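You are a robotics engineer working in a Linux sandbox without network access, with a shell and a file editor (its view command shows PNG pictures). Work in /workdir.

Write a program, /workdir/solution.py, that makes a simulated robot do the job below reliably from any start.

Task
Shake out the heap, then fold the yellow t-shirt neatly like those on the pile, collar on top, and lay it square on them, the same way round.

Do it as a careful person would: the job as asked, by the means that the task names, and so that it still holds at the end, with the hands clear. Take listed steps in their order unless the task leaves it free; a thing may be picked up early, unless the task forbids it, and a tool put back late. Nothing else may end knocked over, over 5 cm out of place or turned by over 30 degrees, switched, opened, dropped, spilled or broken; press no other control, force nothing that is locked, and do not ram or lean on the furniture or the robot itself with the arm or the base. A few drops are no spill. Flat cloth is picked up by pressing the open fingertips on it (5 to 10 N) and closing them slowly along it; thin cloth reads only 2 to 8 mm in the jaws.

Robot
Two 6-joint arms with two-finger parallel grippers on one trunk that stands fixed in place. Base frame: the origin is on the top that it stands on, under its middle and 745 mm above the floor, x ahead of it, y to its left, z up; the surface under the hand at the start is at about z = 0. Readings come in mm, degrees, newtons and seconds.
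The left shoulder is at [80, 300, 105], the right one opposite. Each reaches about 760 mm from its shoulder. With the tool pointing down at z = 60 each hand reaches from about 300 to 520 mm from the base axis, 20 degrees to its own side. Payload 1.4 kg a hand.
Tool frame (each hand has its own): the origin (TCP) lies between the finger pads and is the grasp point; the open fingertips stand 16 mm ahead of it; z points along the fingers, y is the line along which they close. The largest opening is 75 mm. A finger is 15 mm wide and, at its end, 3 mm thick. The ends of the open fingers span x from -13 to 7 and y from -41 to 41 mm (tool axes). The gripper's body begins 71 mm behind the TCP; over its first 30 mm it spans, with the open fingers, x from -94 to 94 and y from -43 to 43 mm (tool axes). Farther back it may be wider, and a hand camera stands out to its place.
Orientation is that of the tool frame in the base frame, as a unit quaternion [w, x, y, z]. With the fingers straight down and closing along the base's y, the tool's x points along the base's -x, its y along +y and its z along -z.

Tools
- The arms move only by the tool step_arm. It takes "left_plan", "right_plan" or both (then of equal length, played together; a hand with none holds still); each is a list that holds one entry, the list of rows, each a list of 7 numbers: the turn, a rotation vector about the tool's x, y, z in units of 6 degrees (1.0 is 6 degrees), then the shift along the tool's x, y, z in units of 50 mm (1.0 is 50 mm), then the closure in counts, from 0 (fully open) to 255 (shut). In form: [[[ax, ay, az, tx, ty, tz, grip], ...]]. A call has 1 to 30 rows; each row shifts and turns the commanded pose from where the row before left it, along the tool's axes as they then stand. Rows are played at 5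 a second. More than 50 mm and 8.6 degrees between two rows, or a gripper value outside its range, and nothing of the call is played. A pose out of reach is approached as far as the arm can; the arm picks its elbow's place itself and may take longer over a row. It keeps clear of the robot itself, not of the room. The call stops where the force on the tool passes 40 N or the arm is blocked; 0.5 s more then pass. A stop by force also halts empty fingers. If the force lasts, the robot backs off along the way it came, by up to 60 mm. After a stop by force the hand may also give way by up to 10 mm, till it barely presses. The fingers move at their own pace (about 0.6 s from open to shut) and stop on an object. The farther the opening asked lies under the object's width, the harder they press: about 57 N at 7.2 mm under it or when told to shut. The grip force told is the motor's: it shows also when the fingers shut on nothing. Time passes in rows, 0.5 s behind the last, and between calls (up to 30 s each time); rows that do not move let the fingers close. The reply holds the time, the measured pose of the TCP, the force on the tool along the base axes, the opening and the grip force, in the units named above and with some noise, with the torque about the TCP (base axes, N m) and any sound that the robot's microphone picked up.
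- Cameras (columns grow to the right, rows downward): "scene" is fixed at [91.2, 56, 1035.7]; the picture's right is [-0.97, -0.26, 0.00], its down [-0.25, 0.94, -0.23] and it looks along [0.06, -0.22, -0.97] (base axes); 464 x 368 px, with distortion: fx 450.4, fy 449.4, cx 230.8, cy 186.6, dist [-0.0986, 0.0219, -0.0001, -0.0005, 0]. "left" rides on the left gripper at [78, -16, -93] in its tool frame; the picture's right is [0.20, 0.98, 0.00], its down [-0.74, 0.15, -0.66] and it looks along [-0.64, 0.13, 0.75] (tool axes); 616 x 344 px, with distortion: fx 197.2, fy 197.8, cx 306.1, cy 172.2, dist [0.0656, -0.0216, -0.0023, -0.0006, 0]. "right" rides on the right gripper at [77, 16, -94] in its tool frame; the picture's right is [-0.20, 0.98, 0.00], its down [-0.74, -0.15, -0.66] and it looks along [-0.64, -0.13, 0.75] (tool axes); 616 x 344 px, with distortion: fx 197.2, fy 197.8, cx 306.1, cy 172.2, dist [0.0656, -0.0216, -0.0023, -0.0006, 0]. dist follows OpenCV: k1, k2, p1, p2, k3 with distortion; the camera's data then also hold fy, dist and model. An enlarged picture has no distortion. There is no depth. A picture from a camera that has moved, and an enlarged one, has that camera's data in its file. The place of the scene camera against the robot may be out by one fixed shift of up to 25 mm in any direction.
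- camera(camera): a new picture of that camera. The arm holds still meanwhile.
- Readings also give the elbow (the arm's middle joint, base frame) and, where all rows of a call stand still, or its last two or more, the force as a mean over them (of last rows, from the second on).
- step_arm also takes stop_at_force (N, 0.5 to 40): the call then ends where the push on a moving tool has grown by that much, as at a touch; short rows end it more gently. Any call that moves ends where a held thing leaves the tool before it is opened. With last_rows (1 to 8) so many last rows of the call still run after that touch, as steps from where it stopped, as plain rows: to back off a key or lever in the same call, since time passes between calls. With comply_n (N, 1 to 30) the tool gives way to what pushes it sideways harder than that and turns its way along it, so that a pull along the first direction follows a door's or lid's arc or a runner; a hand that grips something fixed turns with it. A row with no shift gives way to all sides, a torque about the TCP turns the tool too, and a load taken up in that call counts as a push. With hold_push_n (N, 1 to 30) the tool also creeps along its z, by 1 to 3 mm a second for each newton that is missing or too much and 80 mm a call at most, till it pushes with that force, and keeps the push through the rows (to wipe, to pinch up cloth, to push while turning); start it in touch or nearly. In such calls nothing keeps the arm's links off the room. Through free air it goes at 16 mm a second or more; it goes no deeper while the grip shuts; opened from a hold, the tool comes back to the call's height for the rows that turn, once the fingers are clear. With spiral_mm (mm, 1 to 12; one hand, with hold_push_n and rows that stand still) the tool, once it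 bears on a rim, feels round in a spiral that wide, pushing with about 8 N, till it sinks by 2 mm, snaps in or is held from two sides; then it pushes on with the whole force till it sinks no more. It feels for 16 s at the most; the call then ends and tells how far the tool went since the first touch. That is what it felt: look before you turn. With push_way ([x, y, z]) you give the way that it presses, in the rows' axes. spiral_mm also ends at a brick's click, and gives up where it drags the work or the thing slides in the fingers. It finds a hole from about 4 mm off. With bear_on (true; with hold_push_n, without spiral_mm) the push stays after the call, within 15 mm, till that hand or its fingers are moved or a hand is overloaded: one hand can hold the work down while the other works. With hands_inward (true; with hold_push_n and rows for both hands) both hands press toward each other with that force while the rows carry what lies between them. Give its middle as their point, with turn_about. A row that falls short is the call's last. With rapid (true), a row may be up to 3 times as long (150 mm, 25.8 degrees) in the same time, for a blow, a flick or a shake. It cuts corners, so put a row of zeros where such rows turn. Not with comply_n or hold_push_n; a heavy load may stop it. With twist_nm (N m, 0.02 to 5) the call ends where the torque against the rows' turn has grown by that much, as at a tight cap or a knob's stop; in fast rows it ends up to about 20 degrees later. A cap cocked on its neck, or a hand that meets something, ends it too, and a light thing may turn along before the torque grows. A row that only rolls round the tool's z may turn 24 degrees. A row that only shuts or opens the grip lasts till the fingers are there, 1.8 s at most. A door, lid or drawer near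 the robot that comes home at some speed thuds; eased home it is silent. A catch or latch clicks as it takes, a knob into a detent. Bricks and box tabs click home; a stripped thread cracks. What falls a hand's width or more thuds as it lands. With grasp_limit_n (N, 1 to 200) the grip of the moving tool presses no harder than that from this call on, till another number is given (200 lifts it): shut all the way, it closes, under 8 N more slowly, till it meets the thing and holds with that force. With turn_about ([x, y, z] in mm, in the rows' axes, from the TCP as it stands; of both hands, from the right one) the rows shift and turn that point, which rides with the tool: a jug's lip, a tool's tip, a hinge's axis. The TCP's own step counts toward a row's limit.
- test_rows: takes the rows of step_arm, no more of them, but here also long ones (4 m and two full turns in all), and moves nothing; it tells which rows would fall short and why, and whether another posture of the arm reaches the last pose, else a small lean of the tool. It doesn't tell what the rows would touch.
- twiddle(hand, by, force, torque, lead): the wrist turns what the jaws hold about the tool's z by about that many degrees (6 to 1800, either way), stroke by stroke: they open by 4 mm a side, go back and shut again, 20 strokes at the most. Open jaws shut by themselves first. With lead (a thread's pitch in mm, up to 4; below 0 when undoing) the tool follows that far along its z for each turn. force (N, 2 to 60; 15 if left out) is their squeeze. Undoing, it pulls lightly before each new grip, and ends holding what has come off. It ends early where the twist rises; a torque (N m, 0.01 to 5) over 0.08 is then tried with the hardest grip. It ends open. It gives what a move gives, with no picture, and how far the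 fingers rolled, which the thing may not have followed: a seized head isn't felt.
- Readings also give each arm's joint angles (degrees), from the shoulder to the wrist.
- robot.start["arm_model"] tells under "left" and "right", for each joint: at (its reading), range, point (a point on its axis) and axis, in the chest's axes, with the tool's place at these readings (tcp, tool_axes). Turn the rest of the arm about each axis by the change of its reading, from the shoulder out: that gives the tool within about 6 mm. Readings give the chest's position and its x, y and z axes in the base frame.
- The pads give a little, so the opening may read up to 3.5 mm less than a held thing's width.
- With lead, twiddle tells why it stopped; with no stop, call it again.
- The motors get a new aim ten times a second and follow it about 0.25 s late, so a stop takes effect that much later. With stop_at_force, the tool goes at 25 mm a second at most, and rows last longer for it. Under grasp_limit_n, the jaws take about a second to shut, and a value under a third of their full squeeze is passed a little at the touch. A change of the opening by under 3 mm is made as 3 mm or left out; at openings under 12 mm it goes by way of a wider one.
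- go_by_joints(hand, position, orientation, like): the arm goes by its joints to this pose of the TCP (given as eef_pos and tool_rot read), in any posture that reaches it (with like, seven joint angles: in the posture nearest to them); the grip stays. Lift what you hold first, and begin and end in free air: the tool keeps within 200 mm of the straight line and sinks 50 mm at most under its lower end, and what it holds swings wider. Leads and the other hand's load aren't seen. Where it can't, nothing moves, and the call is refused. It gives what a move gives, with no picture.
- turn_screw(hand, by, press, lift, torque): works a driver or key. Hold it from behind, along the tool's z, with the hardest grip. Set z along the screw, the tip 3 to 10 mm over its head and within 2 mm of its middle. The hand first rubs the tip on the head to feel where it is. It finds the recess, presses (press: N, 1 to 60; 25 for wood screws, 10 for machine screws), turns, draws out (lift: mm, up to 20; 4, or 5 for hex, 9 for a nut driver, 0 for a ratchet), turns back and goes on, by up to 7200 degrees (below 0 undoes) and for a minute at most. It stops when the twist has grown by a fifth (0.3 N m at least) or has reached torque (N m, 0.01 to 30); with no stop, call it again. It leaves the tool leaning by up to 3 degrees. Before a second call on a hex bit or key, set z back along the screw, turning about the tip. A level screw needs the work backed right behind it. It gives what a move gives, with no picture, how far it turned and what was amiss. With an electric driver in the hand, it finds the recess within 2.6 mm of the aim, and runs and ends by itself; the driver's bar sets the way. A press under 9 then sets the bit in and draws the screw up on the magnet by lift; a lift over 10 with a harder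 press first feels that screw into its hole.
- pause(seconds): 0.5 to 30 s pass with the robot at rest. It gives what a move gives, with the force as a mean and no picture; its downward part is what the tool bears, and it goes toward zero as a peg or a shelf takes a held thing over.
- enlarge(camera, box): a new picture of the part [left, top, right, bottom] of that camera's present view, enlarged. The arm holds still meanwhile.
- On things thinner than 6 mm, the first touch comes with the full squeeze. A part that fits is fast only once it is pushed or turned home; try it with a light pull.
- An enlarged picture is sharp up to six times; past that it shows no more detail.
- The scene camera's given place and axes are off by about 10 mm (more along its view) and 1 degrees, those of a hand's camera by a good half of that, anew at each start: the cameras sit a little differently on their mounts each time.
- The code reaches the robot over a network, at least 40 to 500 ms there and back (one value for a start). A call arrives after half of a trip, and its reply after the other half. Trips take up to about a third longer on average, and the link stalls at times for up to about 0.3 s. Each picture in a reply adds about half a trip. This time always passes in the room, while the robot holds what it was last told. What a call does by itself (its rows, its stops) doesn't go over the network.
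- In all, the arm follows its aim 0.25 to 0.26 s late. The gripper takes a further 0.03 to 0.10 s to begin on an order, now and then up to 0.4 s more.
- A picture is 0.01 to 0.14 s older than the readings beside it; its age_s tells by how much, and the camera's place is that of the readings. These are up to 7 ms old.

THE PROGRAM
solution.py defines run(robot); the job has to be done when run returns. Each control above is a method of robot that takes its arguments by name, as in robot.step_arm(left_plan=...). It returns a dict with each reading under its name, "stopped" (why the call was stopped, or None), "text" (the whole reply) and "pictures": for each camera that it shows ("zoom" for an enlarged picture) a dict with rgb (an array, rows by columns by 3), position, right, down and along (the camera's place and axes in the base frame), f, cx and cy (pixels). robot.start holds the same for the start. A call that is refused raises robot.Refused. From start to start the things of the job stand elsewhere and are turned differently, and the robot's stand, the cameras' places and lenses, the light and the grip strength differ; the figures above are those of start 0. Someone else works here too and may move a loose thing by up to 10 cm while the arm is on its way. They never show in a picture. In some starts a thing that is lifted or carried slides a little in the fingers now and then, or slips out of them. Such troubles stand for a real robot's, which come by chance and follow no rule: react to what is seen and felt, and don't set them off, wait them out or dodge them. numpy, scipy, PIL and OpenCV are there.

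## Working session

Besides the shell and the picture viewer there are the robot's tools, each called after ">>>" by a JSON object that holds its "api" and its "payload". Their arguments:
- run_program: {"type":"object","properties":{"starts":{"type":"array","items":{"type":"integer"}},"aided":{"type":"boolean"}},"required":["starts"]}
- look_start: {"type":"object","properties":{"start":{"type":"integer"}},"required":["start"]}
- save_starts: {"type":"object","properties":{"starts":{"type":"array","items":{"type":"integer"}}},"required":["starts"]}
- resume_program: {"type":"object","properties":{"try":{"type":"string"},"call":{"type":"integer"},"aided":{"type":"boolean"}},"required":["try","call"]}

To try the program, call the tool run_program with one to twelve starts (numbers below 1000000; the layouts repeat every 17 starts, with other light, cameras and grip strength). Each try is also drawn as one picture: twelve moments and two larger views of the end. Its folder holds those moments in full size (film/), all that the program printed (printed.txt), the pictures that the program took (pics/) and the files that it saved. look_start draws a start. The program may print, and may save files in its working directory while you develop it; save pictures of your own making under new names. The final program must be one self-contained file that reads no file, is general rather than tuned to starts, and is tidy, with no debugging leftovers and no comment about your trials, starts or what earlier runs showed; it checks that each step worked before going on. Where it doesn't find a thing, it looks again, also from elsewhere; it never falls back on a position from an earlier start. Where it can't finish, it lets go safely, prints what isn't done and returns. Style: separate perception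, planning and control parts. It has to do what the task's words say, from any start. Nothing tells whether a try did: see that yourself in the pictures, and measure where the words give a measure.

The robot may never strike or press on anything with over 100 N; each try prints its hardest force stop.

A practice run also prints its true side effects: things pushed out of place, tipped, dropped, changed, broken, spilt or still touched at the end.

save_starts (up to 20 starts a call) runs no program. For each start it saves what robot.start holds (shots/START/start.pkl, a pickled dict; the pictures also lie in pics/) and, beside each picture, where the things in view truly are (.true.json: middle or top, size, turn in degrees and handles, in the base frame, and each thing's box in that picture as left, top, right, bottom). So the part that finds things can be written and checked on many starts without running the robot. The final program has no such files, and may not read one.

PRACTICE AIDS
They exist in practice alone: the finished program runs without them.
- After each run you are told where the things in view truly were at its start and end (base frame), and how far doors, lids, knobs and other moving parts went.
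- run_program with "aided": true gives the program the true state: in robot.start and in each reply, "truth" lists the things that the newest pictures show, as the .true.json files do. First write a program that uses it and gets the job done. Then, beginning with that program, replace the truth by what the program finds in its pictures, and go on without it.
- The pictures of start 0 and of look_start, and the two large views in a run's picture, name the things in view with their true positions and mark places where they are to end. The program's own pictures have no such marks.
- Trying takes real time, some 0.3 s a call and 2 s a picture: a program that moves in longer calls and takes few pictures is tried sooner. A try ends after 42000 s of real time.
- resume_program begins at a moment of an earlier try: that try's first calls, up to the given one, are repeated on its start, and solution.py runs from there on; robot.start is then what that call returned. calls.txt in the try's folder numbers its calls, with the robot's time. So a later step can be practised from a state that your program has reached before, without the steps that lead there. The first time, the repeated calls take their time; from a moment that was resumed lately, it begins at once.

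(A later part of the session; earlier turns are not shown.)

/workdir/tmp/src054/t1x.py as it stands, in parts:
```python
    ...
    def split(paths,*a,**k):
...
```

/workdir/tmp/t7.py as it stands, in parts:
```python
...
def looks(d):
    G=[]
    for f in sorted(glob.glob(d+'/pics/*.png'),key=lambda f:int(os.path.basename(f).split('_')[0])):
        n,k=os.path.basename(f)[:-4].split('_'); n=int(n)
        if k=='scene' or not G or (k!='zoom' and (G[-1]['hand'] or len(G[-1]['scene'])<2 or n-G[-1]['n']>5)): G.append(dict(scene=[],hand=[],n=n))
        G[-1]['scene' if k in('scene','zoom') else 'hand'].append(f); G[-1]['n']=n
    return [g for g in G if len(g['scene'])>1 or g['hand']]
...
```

View /workdir/tmp/c.png

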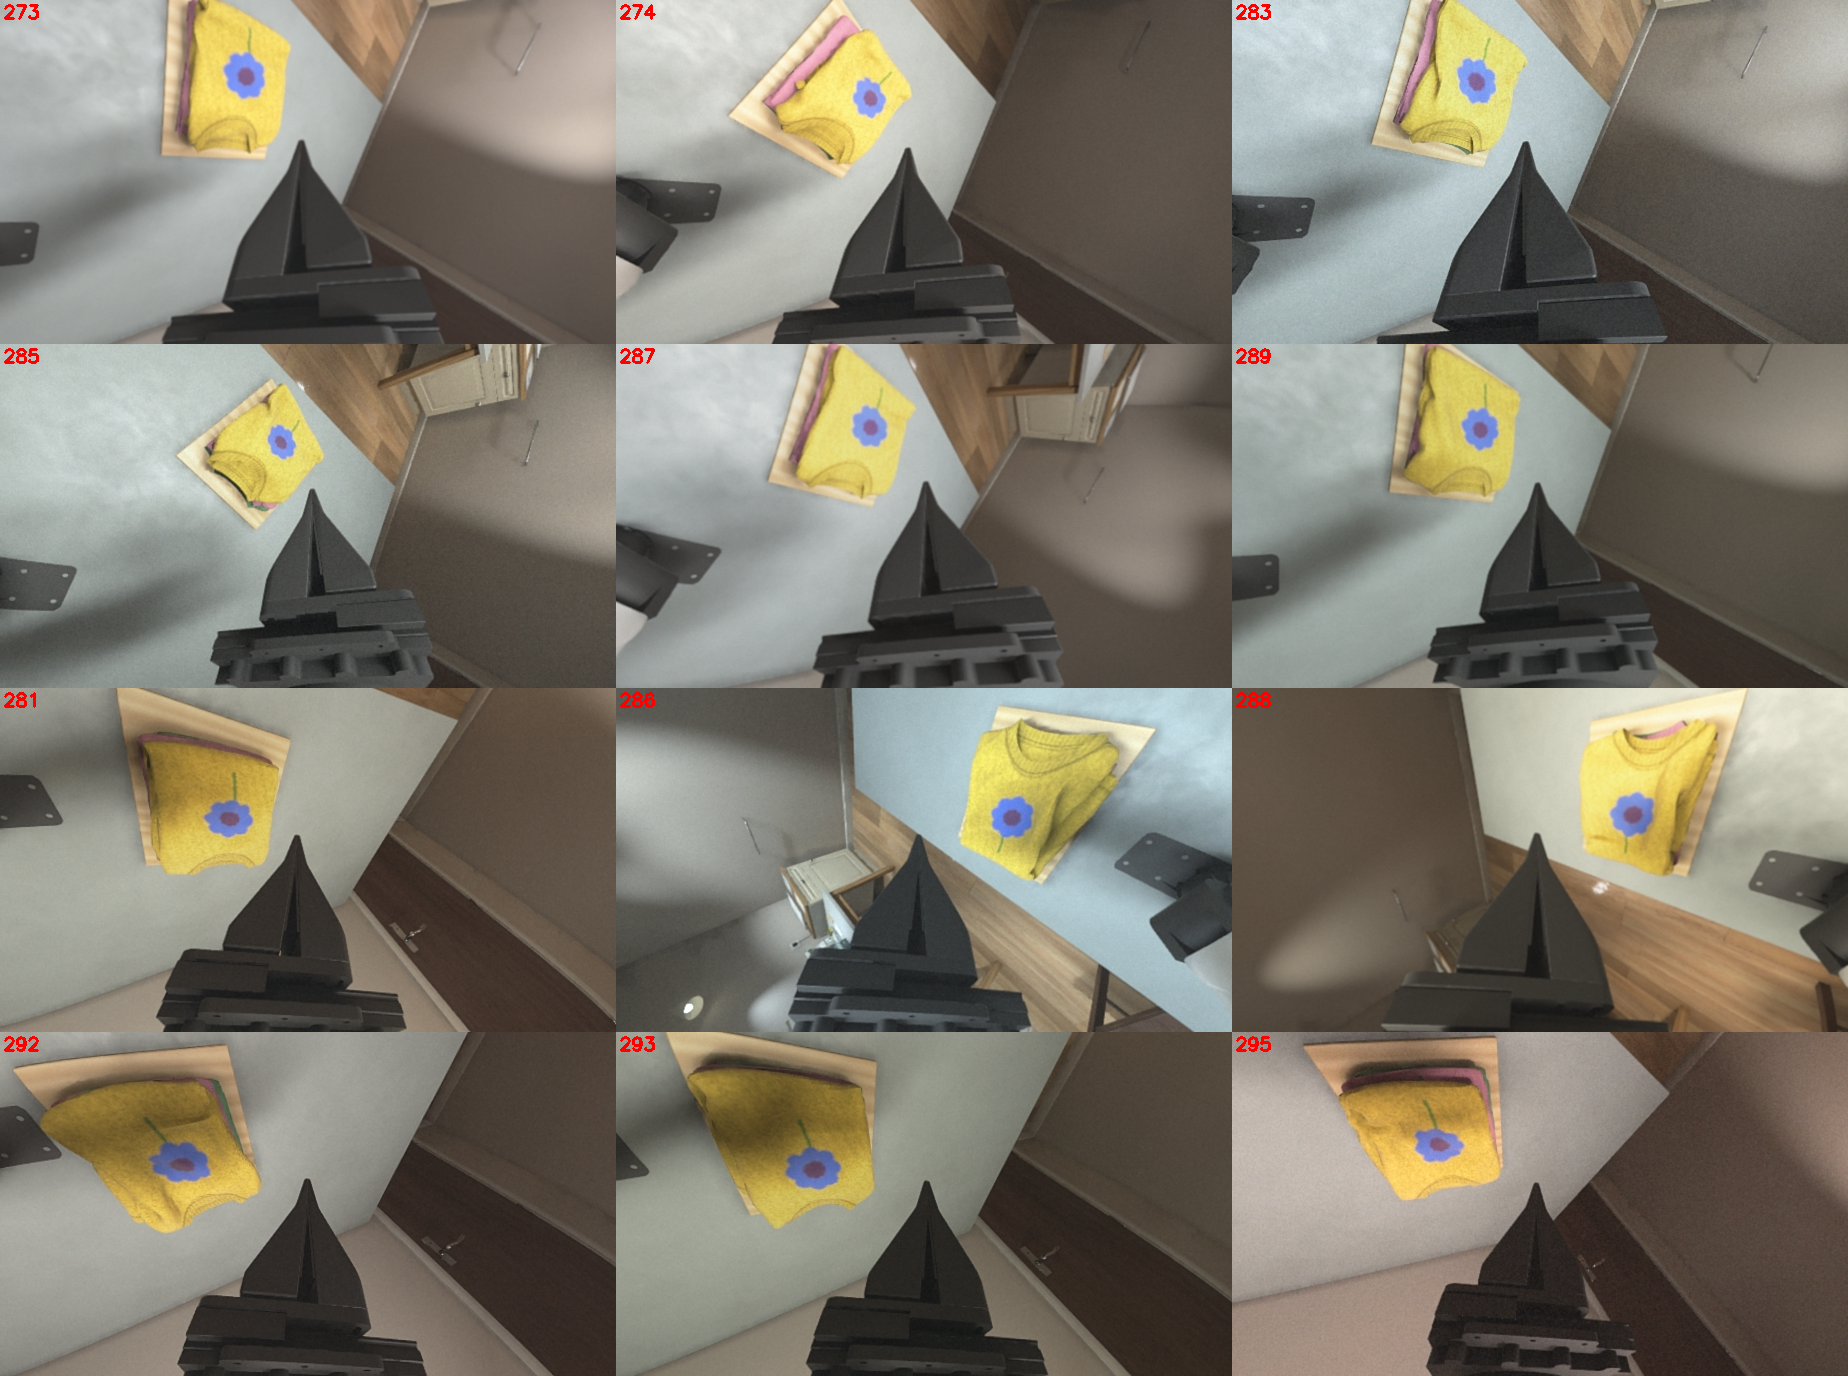

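```bash
cd /workdir/tmp; cat lm.py; cat > t8.py <<'E'
# t8.py RUN starts : every look of the tidy build at the shirt on the table
from t7 import *
run=sys.argv[1]; rows=[]
for s in sys.argv[2].split(','):
    d=f'/workdir/runs/{run}_start{s}'; A=looks(d); G=[g for g in A if g['scene']]
    print(s,[(g['n'],len(g['scene']),len(g['hand'])) for g in A])
E
python t8.py 054 281,286,288,292,293,295; sed -n 420,671p ../src/i_plans.py
```

```text
import sys,glob,time; sys.path.insert(0,'/workdir/src')
from g_shirt import *
from dev import stream
class T(TableMap):
    z=4.0
    def __init__(s): pass
def load(f):
    t=T(); t.rgb=np.zeros(MAP_SHAPE+(3,),np.uint8); t.rgb[120:,420:1380]=cv2.imread(f)[::-1,::-1,::-1]; t.seen=ndimage.binary_closing(t.rgb.max(-1)>0,iterations=2); return t
def each(pat,names=None):
    for d in sorted(glob.glob('/workdir/runs/'+pat),key=lambda r:(r.split('_')[0],int(r.split('start')[-1].split('_')[0]))):
        try: M=stream(d+'/maps.pkl')
        except FileNotFoundError: continue
        for f,marks,lines,truth in M:
            if names and f[8:-4] not in names: continue
            y=[t for t in truth or [] if 'yellow' in t['name']]
            yield d.split('/')[-1]+' '+f[4:-4],load(d+'/'+f),y[0] if y else None
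class Sheet:
    def __init__(s,sc=.5,box=(60,640,-380,380)): s.ims=[]; s.sc=sc; s.box=box
    def add(s,rgb,text='',pts=(),pts2=(),box=None):
        x0,x1,y0,y1=[int(v) for v in (box if box is not None else s.box)]; P=400
        im=np.pad(rgb,((P,P),(P,P),(0,0)))[x0+140+P:x1+140+P,y0+900+P:y1+900+P][::-1,::-1,::-1]
        im=cv2.resize(np.ascontiguousarray(im),None,fx=s.sc,fy=s.sc,interpolation=cv2.INTER_AREA if s.sc<1 else cv2.INTER_CUBIC)
        for q,c,r in ((pts,(0,0,255),1),(pts2,(255,0,0),3)):
            for p in q: cv2.circle(im,(int((y1-p[1]-.5)*s.sc),int((x1-p[0]-.5)*s.sc)),r,c,-1)
        for k,t in enumerate(text.split('\n')): cv2.putText(im,t,(3,14+14*k),0,.45,(0,0,200),1)
        s.ims.append(im)
    def save(s,cols=4,name='a'):
        h=max(i.shape[0] for i in s.ims); w=max(i.shape[1] for i in s.ims); ims=[np.pad(i,((0,h-i.shape[0]),(0,w-i.shape[1]),(0,0))) for i in s.ims]
        while len(ims)%cols: ims.append(ims[0]*0)
        cv2.imwrite(f'/workdir/tmp/{name}.png',np.vstack([np.hstack(ims[i:i+cols]) for i in range(0,len(ims),cols)]))
import json,pickle
def picture(f):
    p={k:(np.array(v) if isinstance(v,list) else v) for k,v in json.load(open(f[:-4]+'.json')).items()}; p['rgb']=cv2.imread(f)[...,::-1]; return p
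def side_of(s): return 1 if s%17 in (3,4,6,7,9,10,14,16) else -1
def synth(points,F,flower=False):
    t=T(); t.rgb=np.full(MAP_SHAPE+(3,),150,np.uint8); t.seen=np.ones(MAP_SHAPE,bool)
    cv2.fillPoly(t.rgb,[(F.place(points)-MAP_ORIGIN)[:,::-1].round().astype(np.int32)],(240,200,50))
    if flower: cv2.circle(t.rgb,tuple(int(v) for v in (F.place(FLOWER)-MAP_ORIGIN)[::-1]),35,(90,110,230),-1)
    return Cloth([t])
np.set_printoptions(precision=1,suppress=True,linewidth=200)
def explain(C,now,paths,every=2):
    from c_reach import joint_angles,tool_axes,linkage,BALL_RADII,JOINT_LIMITS
    n=len(next(iter(paths.values())))
    for k in range(0,n,every):
        o=''; B={}; bad=False
        for h in SIDE:
            p=paths[h][k] if h in paths else now[h]; a,room=joint_angles(h,p[:3],tool_axes(p)); B[h]=linkage(h,a)[2]; d=np.degrees(a); m=np.minimum(d-JOINT_LIMITS[0],JOINT_LIMITS[1]-d)
            cl=C.clearance(h,B[h]); bad|=min(m.min(),room,cl)<0
            o+=f" {p.round().astype(int).tolist()} j{m.argmin()+1}:{m.min():.0f} rm{room:.0f} cl{cl:.0f} |"
        G=np.linalg.norm(B['left'][:,None]-B['right'],axis=-1)-BALL_RADII[:,None]-BALL_RADII
        if bad or G.min()<23 or k==0 or k>=n-every: print(k,o,round(G.min()),[int(v) for v in np.unravel_index(G.argmin(),G.shape)])
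281 [(0, 0, 1), (0, 0, 1), (5, 0, 1), (6, 0, 1), (8, 0, 1), (57, 6, 0), (66, 0, 1), (68, 0, 1), (72, 2, 0), (97, 5, 1), (101, 0, 1), (103, 0, 1), (105, 0, 1), (108, 0, 1), (110, 0, 1), (112, 0, 1), (114, 0, 1), (117, 0, 1), (119, 0, 1), (123, 0, 1), (125, 0, 1), (127, 0, 1), (129, 0, 1), (132, 0, 1), (134, 0, 1), (136, 0, 1), (138, 0, 1), (140, 0, 1), (149, 5, 1), (170, 5, 1), (173, 0, 1), (177, 0, 1), (179, 0, 1), (181, 0, 1), (183, 0, 1), (185, 0, 1), (188, 0, 1), (190, 0, 1), (193, 0, 1), (195, 0, 1), (197, 0, 1), (199, 0, 1), (202, 0, 1), (204, 0, 1), (206, 0, 1), (214, 5, 1), (217, 0, 1), (240, 5, 1), (257, 5, 0), (274, 2, 1), (282, 0, 1), (302, 3, 1), (319, 3, 1), (325, 3, 1), (339, 3, 0), (352, 0, 1), (368, 0, 1), (380, 0, 1), (392, 0, 1), (403, 0, 1)]
286 [(0, 0, 1), (0, 0, 1), (4, 0, 1), (5, 0, 1), (8, 0, 1), (56, 5, 0), (65, 0, 1), (68, 2, 0), (97, 7, 1), (100, 0, 1), (102, 0, 1), (104, 0, 1), (106, 0, 1), (109, 0, 1), (111, 0, 1), (113, 0, 1), (115, 0, 1), (119, 0, 1), (121, 0, 1), (123, 0, 1), (126, 0, 1), (128, 0, 1), (130, 0, 1), (132, 0, 1), (134, 0, 1), (137, 0, 1), (145, 7, 0), (164, 5, 1), (167, 0, 1), (170, 0, 1), (172, 0, 1), (174, 0, 1), (176, 0, 1), (178, 0, 1), (180, 0, 1), (184, 0, 1), (186, 0, 1), (188, 0, 1), (190, 0, 1), (192, 0, 1), (195, 0, 1), (197, 0, 1), (205, 5, 1), (225, 5, 0), (243, 5, 0), (259, 2, 1), (277, 3, 1), (296, 3, 1), (302, 3, 1), (321, 3, 1), (336, 0, 1), (350, 0, 1), (364, 0, 1)]
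288 [(0, 0, 1), (0, 0, 1), (6, 0, 1), (7, 0, 1), (9, 0, 1), (46, 4, 1), (49, 0, 1), (52, 2, 0), (78, 5, 1), (82, 0, 1), (84, 0, 1), (86, 0, 1), (89, 0, 1), (91, 0, 1), (93, 0, 1), (96, 0, 1), (98, 0, 1), (100, 0, 1), (104, 0, 1), (106, 0, 1), (108, 0, 1), (111, 0, 1), (113, 0, 1), (115, 0, 1), (118, 0, 1), (120, 0, 1), (122, 0, 1), (131, 5, 1), (154, 5, 1), (156, 0, 1), (158, 0, 1), (161, 0, 1), (163, 0, 1), (165, 0, 1), (167, 0, 1), (171, 0, 1), (173, 0, 1), (175, 0, 1), (177, 0, 1), (179, 0, 1), (181, 0, 1), (184, 0, 1), (190, 5, 0), (210, 5, 0), (225, 3, 0), (241, 2, 1), (258, 2, 1), (276, 3, 1), (282, 3, 1), (298, 2, 1), (314, 0, 1), (329, 0, 1), (343, 0, 1)]
292 [(0, 0, 1), (0, 0, 1), (4, 0, 1), (5, 0, 1), (8, 0, 1), (46, 5, 0), (54, 0, 1), (57, 0, 1), (61, 3, 0), (85, 5, 1), (88, 0, 1), (90, 0, 1), (92, 0, 1), (94, 0, 1), (97, 0, 1), (99, 0, 1), (101, 0, 1), (103, 0, 1), (107, 0, 1), (109, 0, 1), (111, 0, 1), (114, 0, 1), (116, 0, 1), (118, 0, 1), (120, 0, 1), (123, 0, 1), (125, 0, 1), (131, 5, 0), (152, 5, 1), (154, 0, 1), (156, 0, 1), (158, 0, 1), (161, 0, 1), (163, 0, 1), (165, 0, 1), (169, 0, 1), (171, 0, 1), (173, 0, 1), (175, 0, 1), (177, 0, 1), (179, 0, 1), (182, 0, 1), (188, 5, 0), (209, 5, 1), (228, 3, 1), (248, 3, 1), (251, 0, 1), (266, 2, 0), (283, 3, 0), (287, 3, 0), (303, 2, 0), (317, 0, 1), (332, 0, 1), (347, 0, 1)]
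293 [(0, 0, 1), (0, 0, 1), (4, 0, 1), (5, 0, 1), (8, 0, 1), (55, 7, 0), (63, 0, 1), (67, 2, 0), (95, 5, 1), (97, 0, 1), (100, 0, 1), (102, 0, 1), (104, 0, 1), (106, 0, 1), (109, 0, 1), (111, 0, 1), (113, 0, 1), (117, 0, 1), (119, 0, 1), (121, 0, 1), (123, 0, 1), (125, 0, 1), (128, 0, 1), (130, 0, 1), (132, 0, 1), (134, 0, 1), (141, 5, 0), (161, 5, 1), (163, 0, 1), (165, 0, 1), (167, 0, 1), (170, 0, 1), (172, 0, 1), (174, 0, 1), (177, 0, 1), (180, 0, 1), (182, 0, 1), (184, 0, 1), (186, 0, 1), (188, 0, 1), (190, 0, 1), (197, 5, 0), (218, 5, 1), (242, 5, 1), (266, 5, 1), (284, 3, 1), (303, 2, 1), (306, 0, 1), (320, 2, 0), (336, 3, 0), (340, 3, 0), (358, 2, 0), (373, 0, 1), (389, 0, 1), (405, 0, 1)]
295 [(0, 0, 1), (0, 0, 1), (4, 0, 1), (5, 0, 1), (8, 0, 1), (36, 6, 0), (52, 0, 1), (57, 3, 0), (82, 5, 1), (84, 0, 1), (87, 0, 1), (89, 0, 1), (91, 0, 1), (93, 0, 1), (96, 0, 1), (98, 0, 1), (100, 0, 1), (104, 0, 1), (106, 0, 1), (108, 0, 1), (110, 0, 1), (113, 0, 1), (115, 0, 1), (117, 0, 1), (119, 0, 1), (121, 0, 1), (128, 5, 0), (148, 5, 1), (152, 0, 1), (154, 0, 1), (156, 0, 1), (158, 0, 1), (160, 0, 1), (162, 0, 1), (165, 0, 1), (168, 0, 1), (170, 0, 1), (172, 0, 1), (175, 0, 1), (177, 0, 1), (179, 0, 1), (181, 0, 1), (189, 5, 1), (212, 5, 1), (235, 5, 1), (254, 5, 1), (278, 3, 1), (281, 0, 1), (295, 2, 0), (310, 2, 0), (313, 2, 0), (327, 2, 0), (341, 0, 1), (357, 0, 1)]
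                stages.append(self.pair([ahead, side * y], z, side * lay.slant))
            paths = self.cell.rows(now, sequence(*shaking, *stages), (), [120] * len(shaking) + [25, 40, 35] + [lay.pace] * 3, 24)
            if paths:
                return paths
        raise Setback("no way to lay the shirt down")


def draping(cell, now, hands):
    """Paths that lower hanging cloth over the middle of the table; a single hand draws it out towards its own side."""
    ways = [[(x, None, z), (near, None, 40)] for near in (230, 300, 380) for x, z in ((480, 255), (410, 145))] + [[(430, None, 120)]]
    if len(hands) == 1:
        ways = [[(400, 60, top), (360, -110, top), (340, 120, 130), (340, 250, 6)] for top in (300, 220, 150)] + ways
    for way in ways:
        keys = {hand: [holding(hand, np.array([x, now[hand][1] if y is None else y * SIDE[hand]]), z, now[hand][3],
                               SIDE[hand] != cell.open_side) for x, y, z in way] for hand in hands}
        paths = cell.rows(now, keys, (), 60, 20)
        if paths:
            return paths
    raise NoWay("no way to lay the shirt down")


def lifts(cell, now, grips, widest):
    """Ways to hold the cloth up by two grips, best first, as (grips, poses at the pinch, paths, hang)."""
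    between = grips["left"].point - grips["right"].point
    middle, turn = grips["left"].point - between / 2, wrap(90 - bearing(between))
    options = []
    for found in pinches(cell, now, grips):
        ranked = []
        for cost, closed in found:
            spins = {hand: np.clip(closed[hand][3] + turn, -35 * side - 85, -35 * side + 85) for hand, side in SIDE.items()}
            ranked.append((cost + sum(((spins[hand] - closed[hand][3] - turn) / 60)**2 for hand in SIDE), closed, spins))
        options += sorted(ranked, key=lambda option: option[0])[:25:8]
    for _, closed, spins in sorted(options, key=lambda option: option[0])[:8]:
        raised = {hand: p + 55 * UP for hand, p in closed.items()}
        for top, (x, z) in itertools.product(HANG_TOPS, ((480, 255), (410, 145))):
            hang = Hang(cell, max(np.linalg.norm(between) + (-15 if widest else 10), 180), spins, top)
            places = np.linspace([*middle, 55, -turn], [x, middle[1] / 2, z, -turn / 3], 2 + int(abs(turn) / 40))[1:]
            stages = [hang.pair(place[:2], *place[2:]) for place in places]
            paths = cell.rows(closed, sequence(raised, *stages, hang.aloft(535, 330), hang.aloft(*top, widest)), (), 85, 22)
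            if paths:
                yield grips, closed, paths, hang


# =============================================================================
# Planning: poses for looking and for being seen
# =============================================================================

PILE_RADIUS = 150.0


def park_pose(hand):
    return pose([450.0, 310.0 * SIDE[hand]], 120.0, 0.0, 68.0)


def showing_pose(cell, hand, tip, lean_bearing, camera, other):
    """A pose that shows the fingertips to the camera past the gripper's body, or None."""
    heading = bearing(tip[:2] - foot(hand))
    grid = np.array([(heading + spin, heading + way, size) for spin in range(-90, 91, 30) for way in range(-160, 161, 20)
                     for size in range(30, 81, 8)])
    poses = on_tips(np.c_[np.tile(tip, (len(grid), 1)), grid[:, 0], (grid[:, 2] * direction(grid[:, 1])).T])
    sight = np.einsum("nij,i->nj", tool_axes(poses), unit(camera - tip))
    clear = np.degrees(np.arccos(-sight[:, 2])) > np.where(sight[:, 0] < -0.2, 62, 50)
    lowest = (cell.obstacle(hand, poses)[0][:, 3:8, 2] - BALL_RADII[3:8]).min(1)
    fine = clear & (lowest > tip[2] + 25) & (cell.strain(hand, poses, other) < 0.5)
    fine &= cell.strain(hand, poses - 65 * UP, other) < 0.5
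    cost = grid[:, 2] / 20 + abs(grid[:, 1] - heading - lean_bearing) / 50 + abs(grid[:, 0] - heading) / 120
    return poses[fine][cost[fine].argmin()] if fine.any() else None


def camera_angles(cell, hand, poses, points):
    """For each pose, the lines from the hand's camera to the points, and how far down and aside they lie in its view."""
    sights = points - cell.obstacle(hand, poses)[0][:, None, CAMERA_BALL]
    x, y, z = np.moveaxis(sights @ tool_axes(poses), -1, 0)
    return sights, np.degrees(np.arctan2(0.2 * SIDE[hand] * y - x, z)), np.degrees(np.arctan2(abs(y), np.hypot(x, z)))


def viewing_poses(cell, hand, point, radius, other):
    """Poses in which the hand's camera has a circle in view beyond the fingertips, the steepest view first."""
    heading = bearing(point - foot(hand))
    grid = np.reshape(np.meshgrid(range(-150, 101, 50), range(-150, 151, 50), (170, 230, 290, 350), range(-90, 91, 45),
                                  range(0, 61, 15), range(-30, 31, 15)), (6, -1)).T
    poses = np.c_[point + turned(grid[:, :2], heading), grid[:, 2], heading + grid[:, 3], turned(grid[:, 4:], heading)]
    poses = poses[cell.strain(hand, poses, other) < 0.2]
    sights, down, aside = camera_angles(cell, hand, poses, at_height(point + radius * direction(np.arange(0, 360, 45)).T, PILE_TOP))
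    beyond = np.maximum.reduce([2 * (2 - down), down - 42, aside - 44, 0 * down]).max(1)
    middle = sights.mean(1)
    return poses[np.argsort(np.hypot(*middle[:, :2].T) / -middle[:, 2] + beyond / 8)][:30:3]


def survey_poses(cell, hand, now, points, outward, count):
    """A tour of poses, as unlike as can be, from which the hand's camera looks down on a corner of the shirt's edge."""
    poses = np.random.default_rng(0).uniform([130, -220, 80, -105, -45, -45], [570, 360, 190, 105, 45, 45], (8000, 6))
    poses[:, 1] *= SIDE[hand]
    poses[:, 3] += np.degrees(np.arctan2(*(poses[:, :2] - foot(hand)).T[::-1]))
    poses = poses[cell.strain(hand, poses, cell.obstacle(OTHER[hand], now[OTHER[hand]])) == 0]
    sights, down, aside = camera_angles(cell, hand, poses, points)
    shown = (down > 2) & (down < np.where(aside > 28, 75, 35)) & (aside < 52)
    shown &= np.linalg.norm(sights, axis=-1) < -2.2 * sights[..., 2]
    worth = np.linalg.eigvalsh(np.einsum("np,pi,pj->nij", shown, outward[:, :2], outward[:, :2])) @ [1.0, 0.1]
    poses = poses[np.argsort(-worth)[:np.clip((worth > 12).sum(), 60, 300)]]
    angles = joint_angles(hand, poses[:, :3], tool_axes(poses))[0]
    apart, chosen, tour = cdist(angles, angles), [0], [0]
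    while len(chosen) < count:
        chosen.append(apart[chosen].min(0).argmax())
    while len(tour) < count:
        tour.append(min(set(chosen) - set(tour), key=apart[tour[-1]].item))
    return poses[tour]


# =============================================================================
# Planning: sliding the pile, and tucking in the shirt on it
# =============================================================================

BOARD, GYRATION = np.array([270.0, 220.0]), 115.0
STAND_OFF, PUSH_CANTS, PUSH_LENGTH, PUSH_LAG = 35.0, (21.0, 15.0, 9.0), 190.0, 8.0
TUCK_OPENING, SPRINGBACK = 55.0, 24.0


def pile_places(cloth, frame, first, pile):
    """Places beside the folded shirt to which the pile could be slid, best first; it is turned to spare the hands some turning."""
    side = np.sign(pile.place(FOLDED_MIDDLE)[1] - cloth.centre[1])
    square = pile.heading - wrap(pile.heading, 180)
    handy = square + np.clip(wrap(frame.heading + 180 - square) / 4 - 4, -20, 20) + swing(frame, first)[0]
    heading = pile.heading + np.clip(handy - pile.heading, -32, 24)
    corners = FOLDED_MIDDLE + BOARD / 2 * [[1, 1], [1, -1], [-1, 1], [-1, -1]]
    for turn, ahead, room in itertools.product((0, 15, -15), (0, 30, -30), (15, 50)):
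        x = 400 + 15 * direction(heading)[0] + ahead
        breadth = abs(Frame([x, 0], heading + turn, FOLDED_MIDDLE).place(corners)[:, 1]).max()
        yield Frame([x, side * ((cloth.outline[:, 1] * side).max() + breadth + room)], heading + turn, FOLDED_MIDDLE)


def clearing(cloth, pile, side):
    """Moves to choose from that draw a shirt off the pile, which stands on that side; none if it lies clear of the board."""
    points = np.argwhere(cloth.inside[::15, ::15] > 14) * 15 + MAP_ORIGIN
    beyond = (abs(pile.local(points) - FOLDED_MIDDLE) - BOARD / 2).max(1)
    if not (beyond < 10).any():
        return []
    on_top = sorted(points[beyond < -45], key=lambda point: -side * point[1])[:24:6]
    beside = points[beyond > 45][np.argsort(beyond[beyond > 45])][:24:6]
    grips = [Grip(point, (0, side), slack=(-90, 90), z=z) for part, z in ((on_top, PILE_TOP + 6), (beside, 0.0)) for point in part]
    y = np.clip(pile.place(FOLDED_MIDDLE)[1] - side * 400, -220, 220)
    return [[fold_over(grip, np.array([340, y]), 40.0)] for grip in grips]


def slide_corner(start, goal):
    """Where the pile's middle turns on its way round the front of the arm's foot."""
    ends = [frame.place(FOLDED_MIDDLE) for frame in (start, goal)]
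    outer = max(ends, key=lambda point: abs(point[1]))
    return np.array([np.clip(290.0, outer[0], max(ends[0][0], ends[1][0])), outer[1]])


def gliding(cell, hand, tips, spins, cants):
    """Poses that take the fingertips through these points, one pose a row, in the easiest of several ways.

    Each way has its own list of spins, one for each point, and its own cant.
    """
    options = []
    for way, cant in zip(spins, cants):
        found = [cell.choices(hand, tip, spin, cants=[cant]) for tip, spin in zip(tips, way)]
        if all(len(poses) for poses, _ in found):
            options.append((sum(costs[0] for _, costs in found), np.array([poses[0, 0] for poses, _ in found])))
    if not options:
        raise NoWay("the fingertips cannot make that stroke")
    keys = min(options, key=lambda option: option[0])[1]
    rows = np.r_[0, np.cumsum(spacing({hand: keys}, 15.0, 5.0) + 1e-6)]
    ticks = np.r_[0.0, 0.08, 0.16, 0.28, 0.5, np.linspace(min(1, rows[-1]), rows[-1], 1 + int(rows[-1]))]
    return resample(keys, np.interp(ticks, rows, range(len(keys))))


def dragging(cell, hand, start, goal):
    """Poses that press on the pile's middle and take it from one frame to another."""
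    first, corner, last = start.place(FOLDED_MIDDLE), slide_corner(start, goal), goal.place(FOLDED_MIDDLE)
    travel = np.r_[0, np.cumsum(np.linalg.norm(np.diff([first, corner, last], axis=0), axis=1) + 1e-6)]
    shares = np.linspace(0, 1, 2 + int(travel[-1] / 45))
    points = resample(np.array([first, corner, last]), np.interp(shares * travel[-1], travel, range(3)))
    spins = bearing(points.mean(0) - foot(hand)) + np.c_[-60:61:30] + (shares - 0.5) * wrap(goal.heading - start.heading)
    return gliding(cell, hand, at_height(points, PILE_TOP), spins, np.zeros(5))


def heading_after(heading, lever, shift):
    """The board's heading once a fingertip at that lever from its middle has pushed it by `shift`."""
    for _ in range(12):
        heading += np.degrees(turned(lever, heading + 90) @ shift / 12 / (GYRATION**2 + lever @ lever))
    return heading


def passes_foot(start, goal):
    """Whether the board keeps off the plate of the arm's foot on the straight way between two frames."""
    first, last = start.place(FOLDED_MIDDLE), goal.place(FOLDED_MIDDLE)
    corners = [(96.0, y * np.sign(last[1])) for y in (200, 300, 400)]
    frames = [Frame(first + share * (last - first), start.heading + share * wrap(goal.heading - start.heading))
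              for share in np.linspace(0, 0.9, 19)]
    room = [(abs(frame.local(corners)) - BOARD / 2).max(1).min() for frame in frames]
    return min(room) > min(22, room[0] - 2)


def waypoint(pile, home):
    """The frame to which the pile is pushed next: its home, or a place ahead of that on the way round the arm's foot.

    The board is turned so that the edge which is pushed faces about where it goes. A push sideways is aimed a little
    nearer than home, since it veers ahead, and the hands cannot push the board back from there.
    """
    here, there = pile.place(FOLDED_MIDDLE), home.place(FOLDED_MIDDLE)
    if abs(here[1]) > abs(there[1]) - 40 or passes_foot(pile, home):
        slant = wrap(bearing(there - here) - home.heading, 90)
        turn = np.sign(slant) * np.clip(abs(slant) - 12, 0, 10)
        return Frame(there - [18 * abs(unit(there - here)[1]), 0], home.heading + turn, FOLDED_MIDDLE)
    places = there + np.c_[30:260:10] * [1, 0]
    goals = [Frame(place, home.heading + np.clip(wrap(bearing(place - here) - 90 - home.heading, 180), -17, 17), FOLDED_MIDDLE)
             for place in places]
    return next((goal for goal in goals if passes_foot(pile, goal)), goals[-1])


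def push_strokes(pile, target):
    """Pushes on the board's edge towards a frame, best first, as the fingertips' points and headings, and the frame reached."""
    way = pile.local(target.place(FOLDED_MIDDLE)) - FOLDED_MIDDLE
    nearest = 90 * round(bearing(way) / 90)
    for side, slant in itertools.product((nearest, nearest + 90 * np.sign(bearing(way) - nearest)), (25, 10)):
        inward, course = direction(side), direction(np.clip(bearing(way), side - slant, side + slant))
        length = way @ course / max(np.ceil(way @ course / PUSH_LENGTH), 1)
        if unit(way) @ course < 0.65:
            continue
        middle, turn = pile.place(FOLDED_MIDDLE + length * course), np.clip(wrap(target.heading - pile.heading), -length / 9, length / 9)
        goal, edge = Frame(middle, pile.heading + turn, FOLDED_MIDDLE), abs(BOARD @ direction(side + 90)) / 2 - 32
        contacts = FOLDED_MIDDLE - inward * BOARD / 2 + np.c_[-edge:edge:5] * direction(side + 90)
        ends = [heading_after(pile.heading, contact - FOLDED_MIDDLE, goal.place(contact) - pile.place(contact)) for contact in contacts]
        errors = abs(np.array(ends) - goal.heading)
        for k in np.argsort(errors)[:(errors < errors.min() + 14).sum():3]:
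            end = Frame(middle, ends[k], FOLDED_MIDDLE)
            stroke = np.linspace(pile.place(contacts[k]), end.place(contacts[k] + PUSH_LAG * inward), 4)
            yield (np.vstack([pile.place(contacts[k] - STAND_OFF * inward), stroke]),
                   side + np.r_[pile.heading, np.linspace(pile.heading, end.heading, 4)], end)


def pushes(cell, hands, strokes):
    """The pushes that a hand can make with its fingertips ahead of its body, as (hand, poses, direction, frame reached)."""
    for (points, headings, end), cant, hand in itertools.product(strokes, PUSH_CANTS, hands):
        arm = bearing(points.mean(0) - foot(hand))
        spins = [headings - headings[2] + arm + wrap(headings[2] + quarter - arm) for quarter in (-90, 90)]
        with contextlib.suppress(NoWay):
            yield hand, gliding(cell, hand, at_height(points, 0.0), spins, (cant, -cant)), direction(headings[-1]), end


def tucks(cell, pile, side, u, line, excess):
    """Strokes of both open fingers side by side that take a drooping bulge back over the pile, as (hand, poses)."""
    stroke = np.array([(line + excess + 22, -8), (FOLDED_SIZE[1] / 2 + 6, 2), (line - SPRINGBACK, 3)])
    tips = np.c_[pile.place(np.c_[np.full(3, u), side * stroke[:, 0]]), PILE_TOP + stroke[:, 1]]
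    for hand in sorted(SIDE, key=lambda hand: -SIDE[hand] * tips[0, 1]):
        arm = bearing(tips[1, :2] - foot(hand))
        spins = [np.full(3, arm + wrap(pile.heading + quarter - arm)) for quarter in (-90, 90)]
        with contextlib.suppress(NoWay):
            yield hand, gliding(cell, hand, tips, spins, (0.0, 0.0))
```

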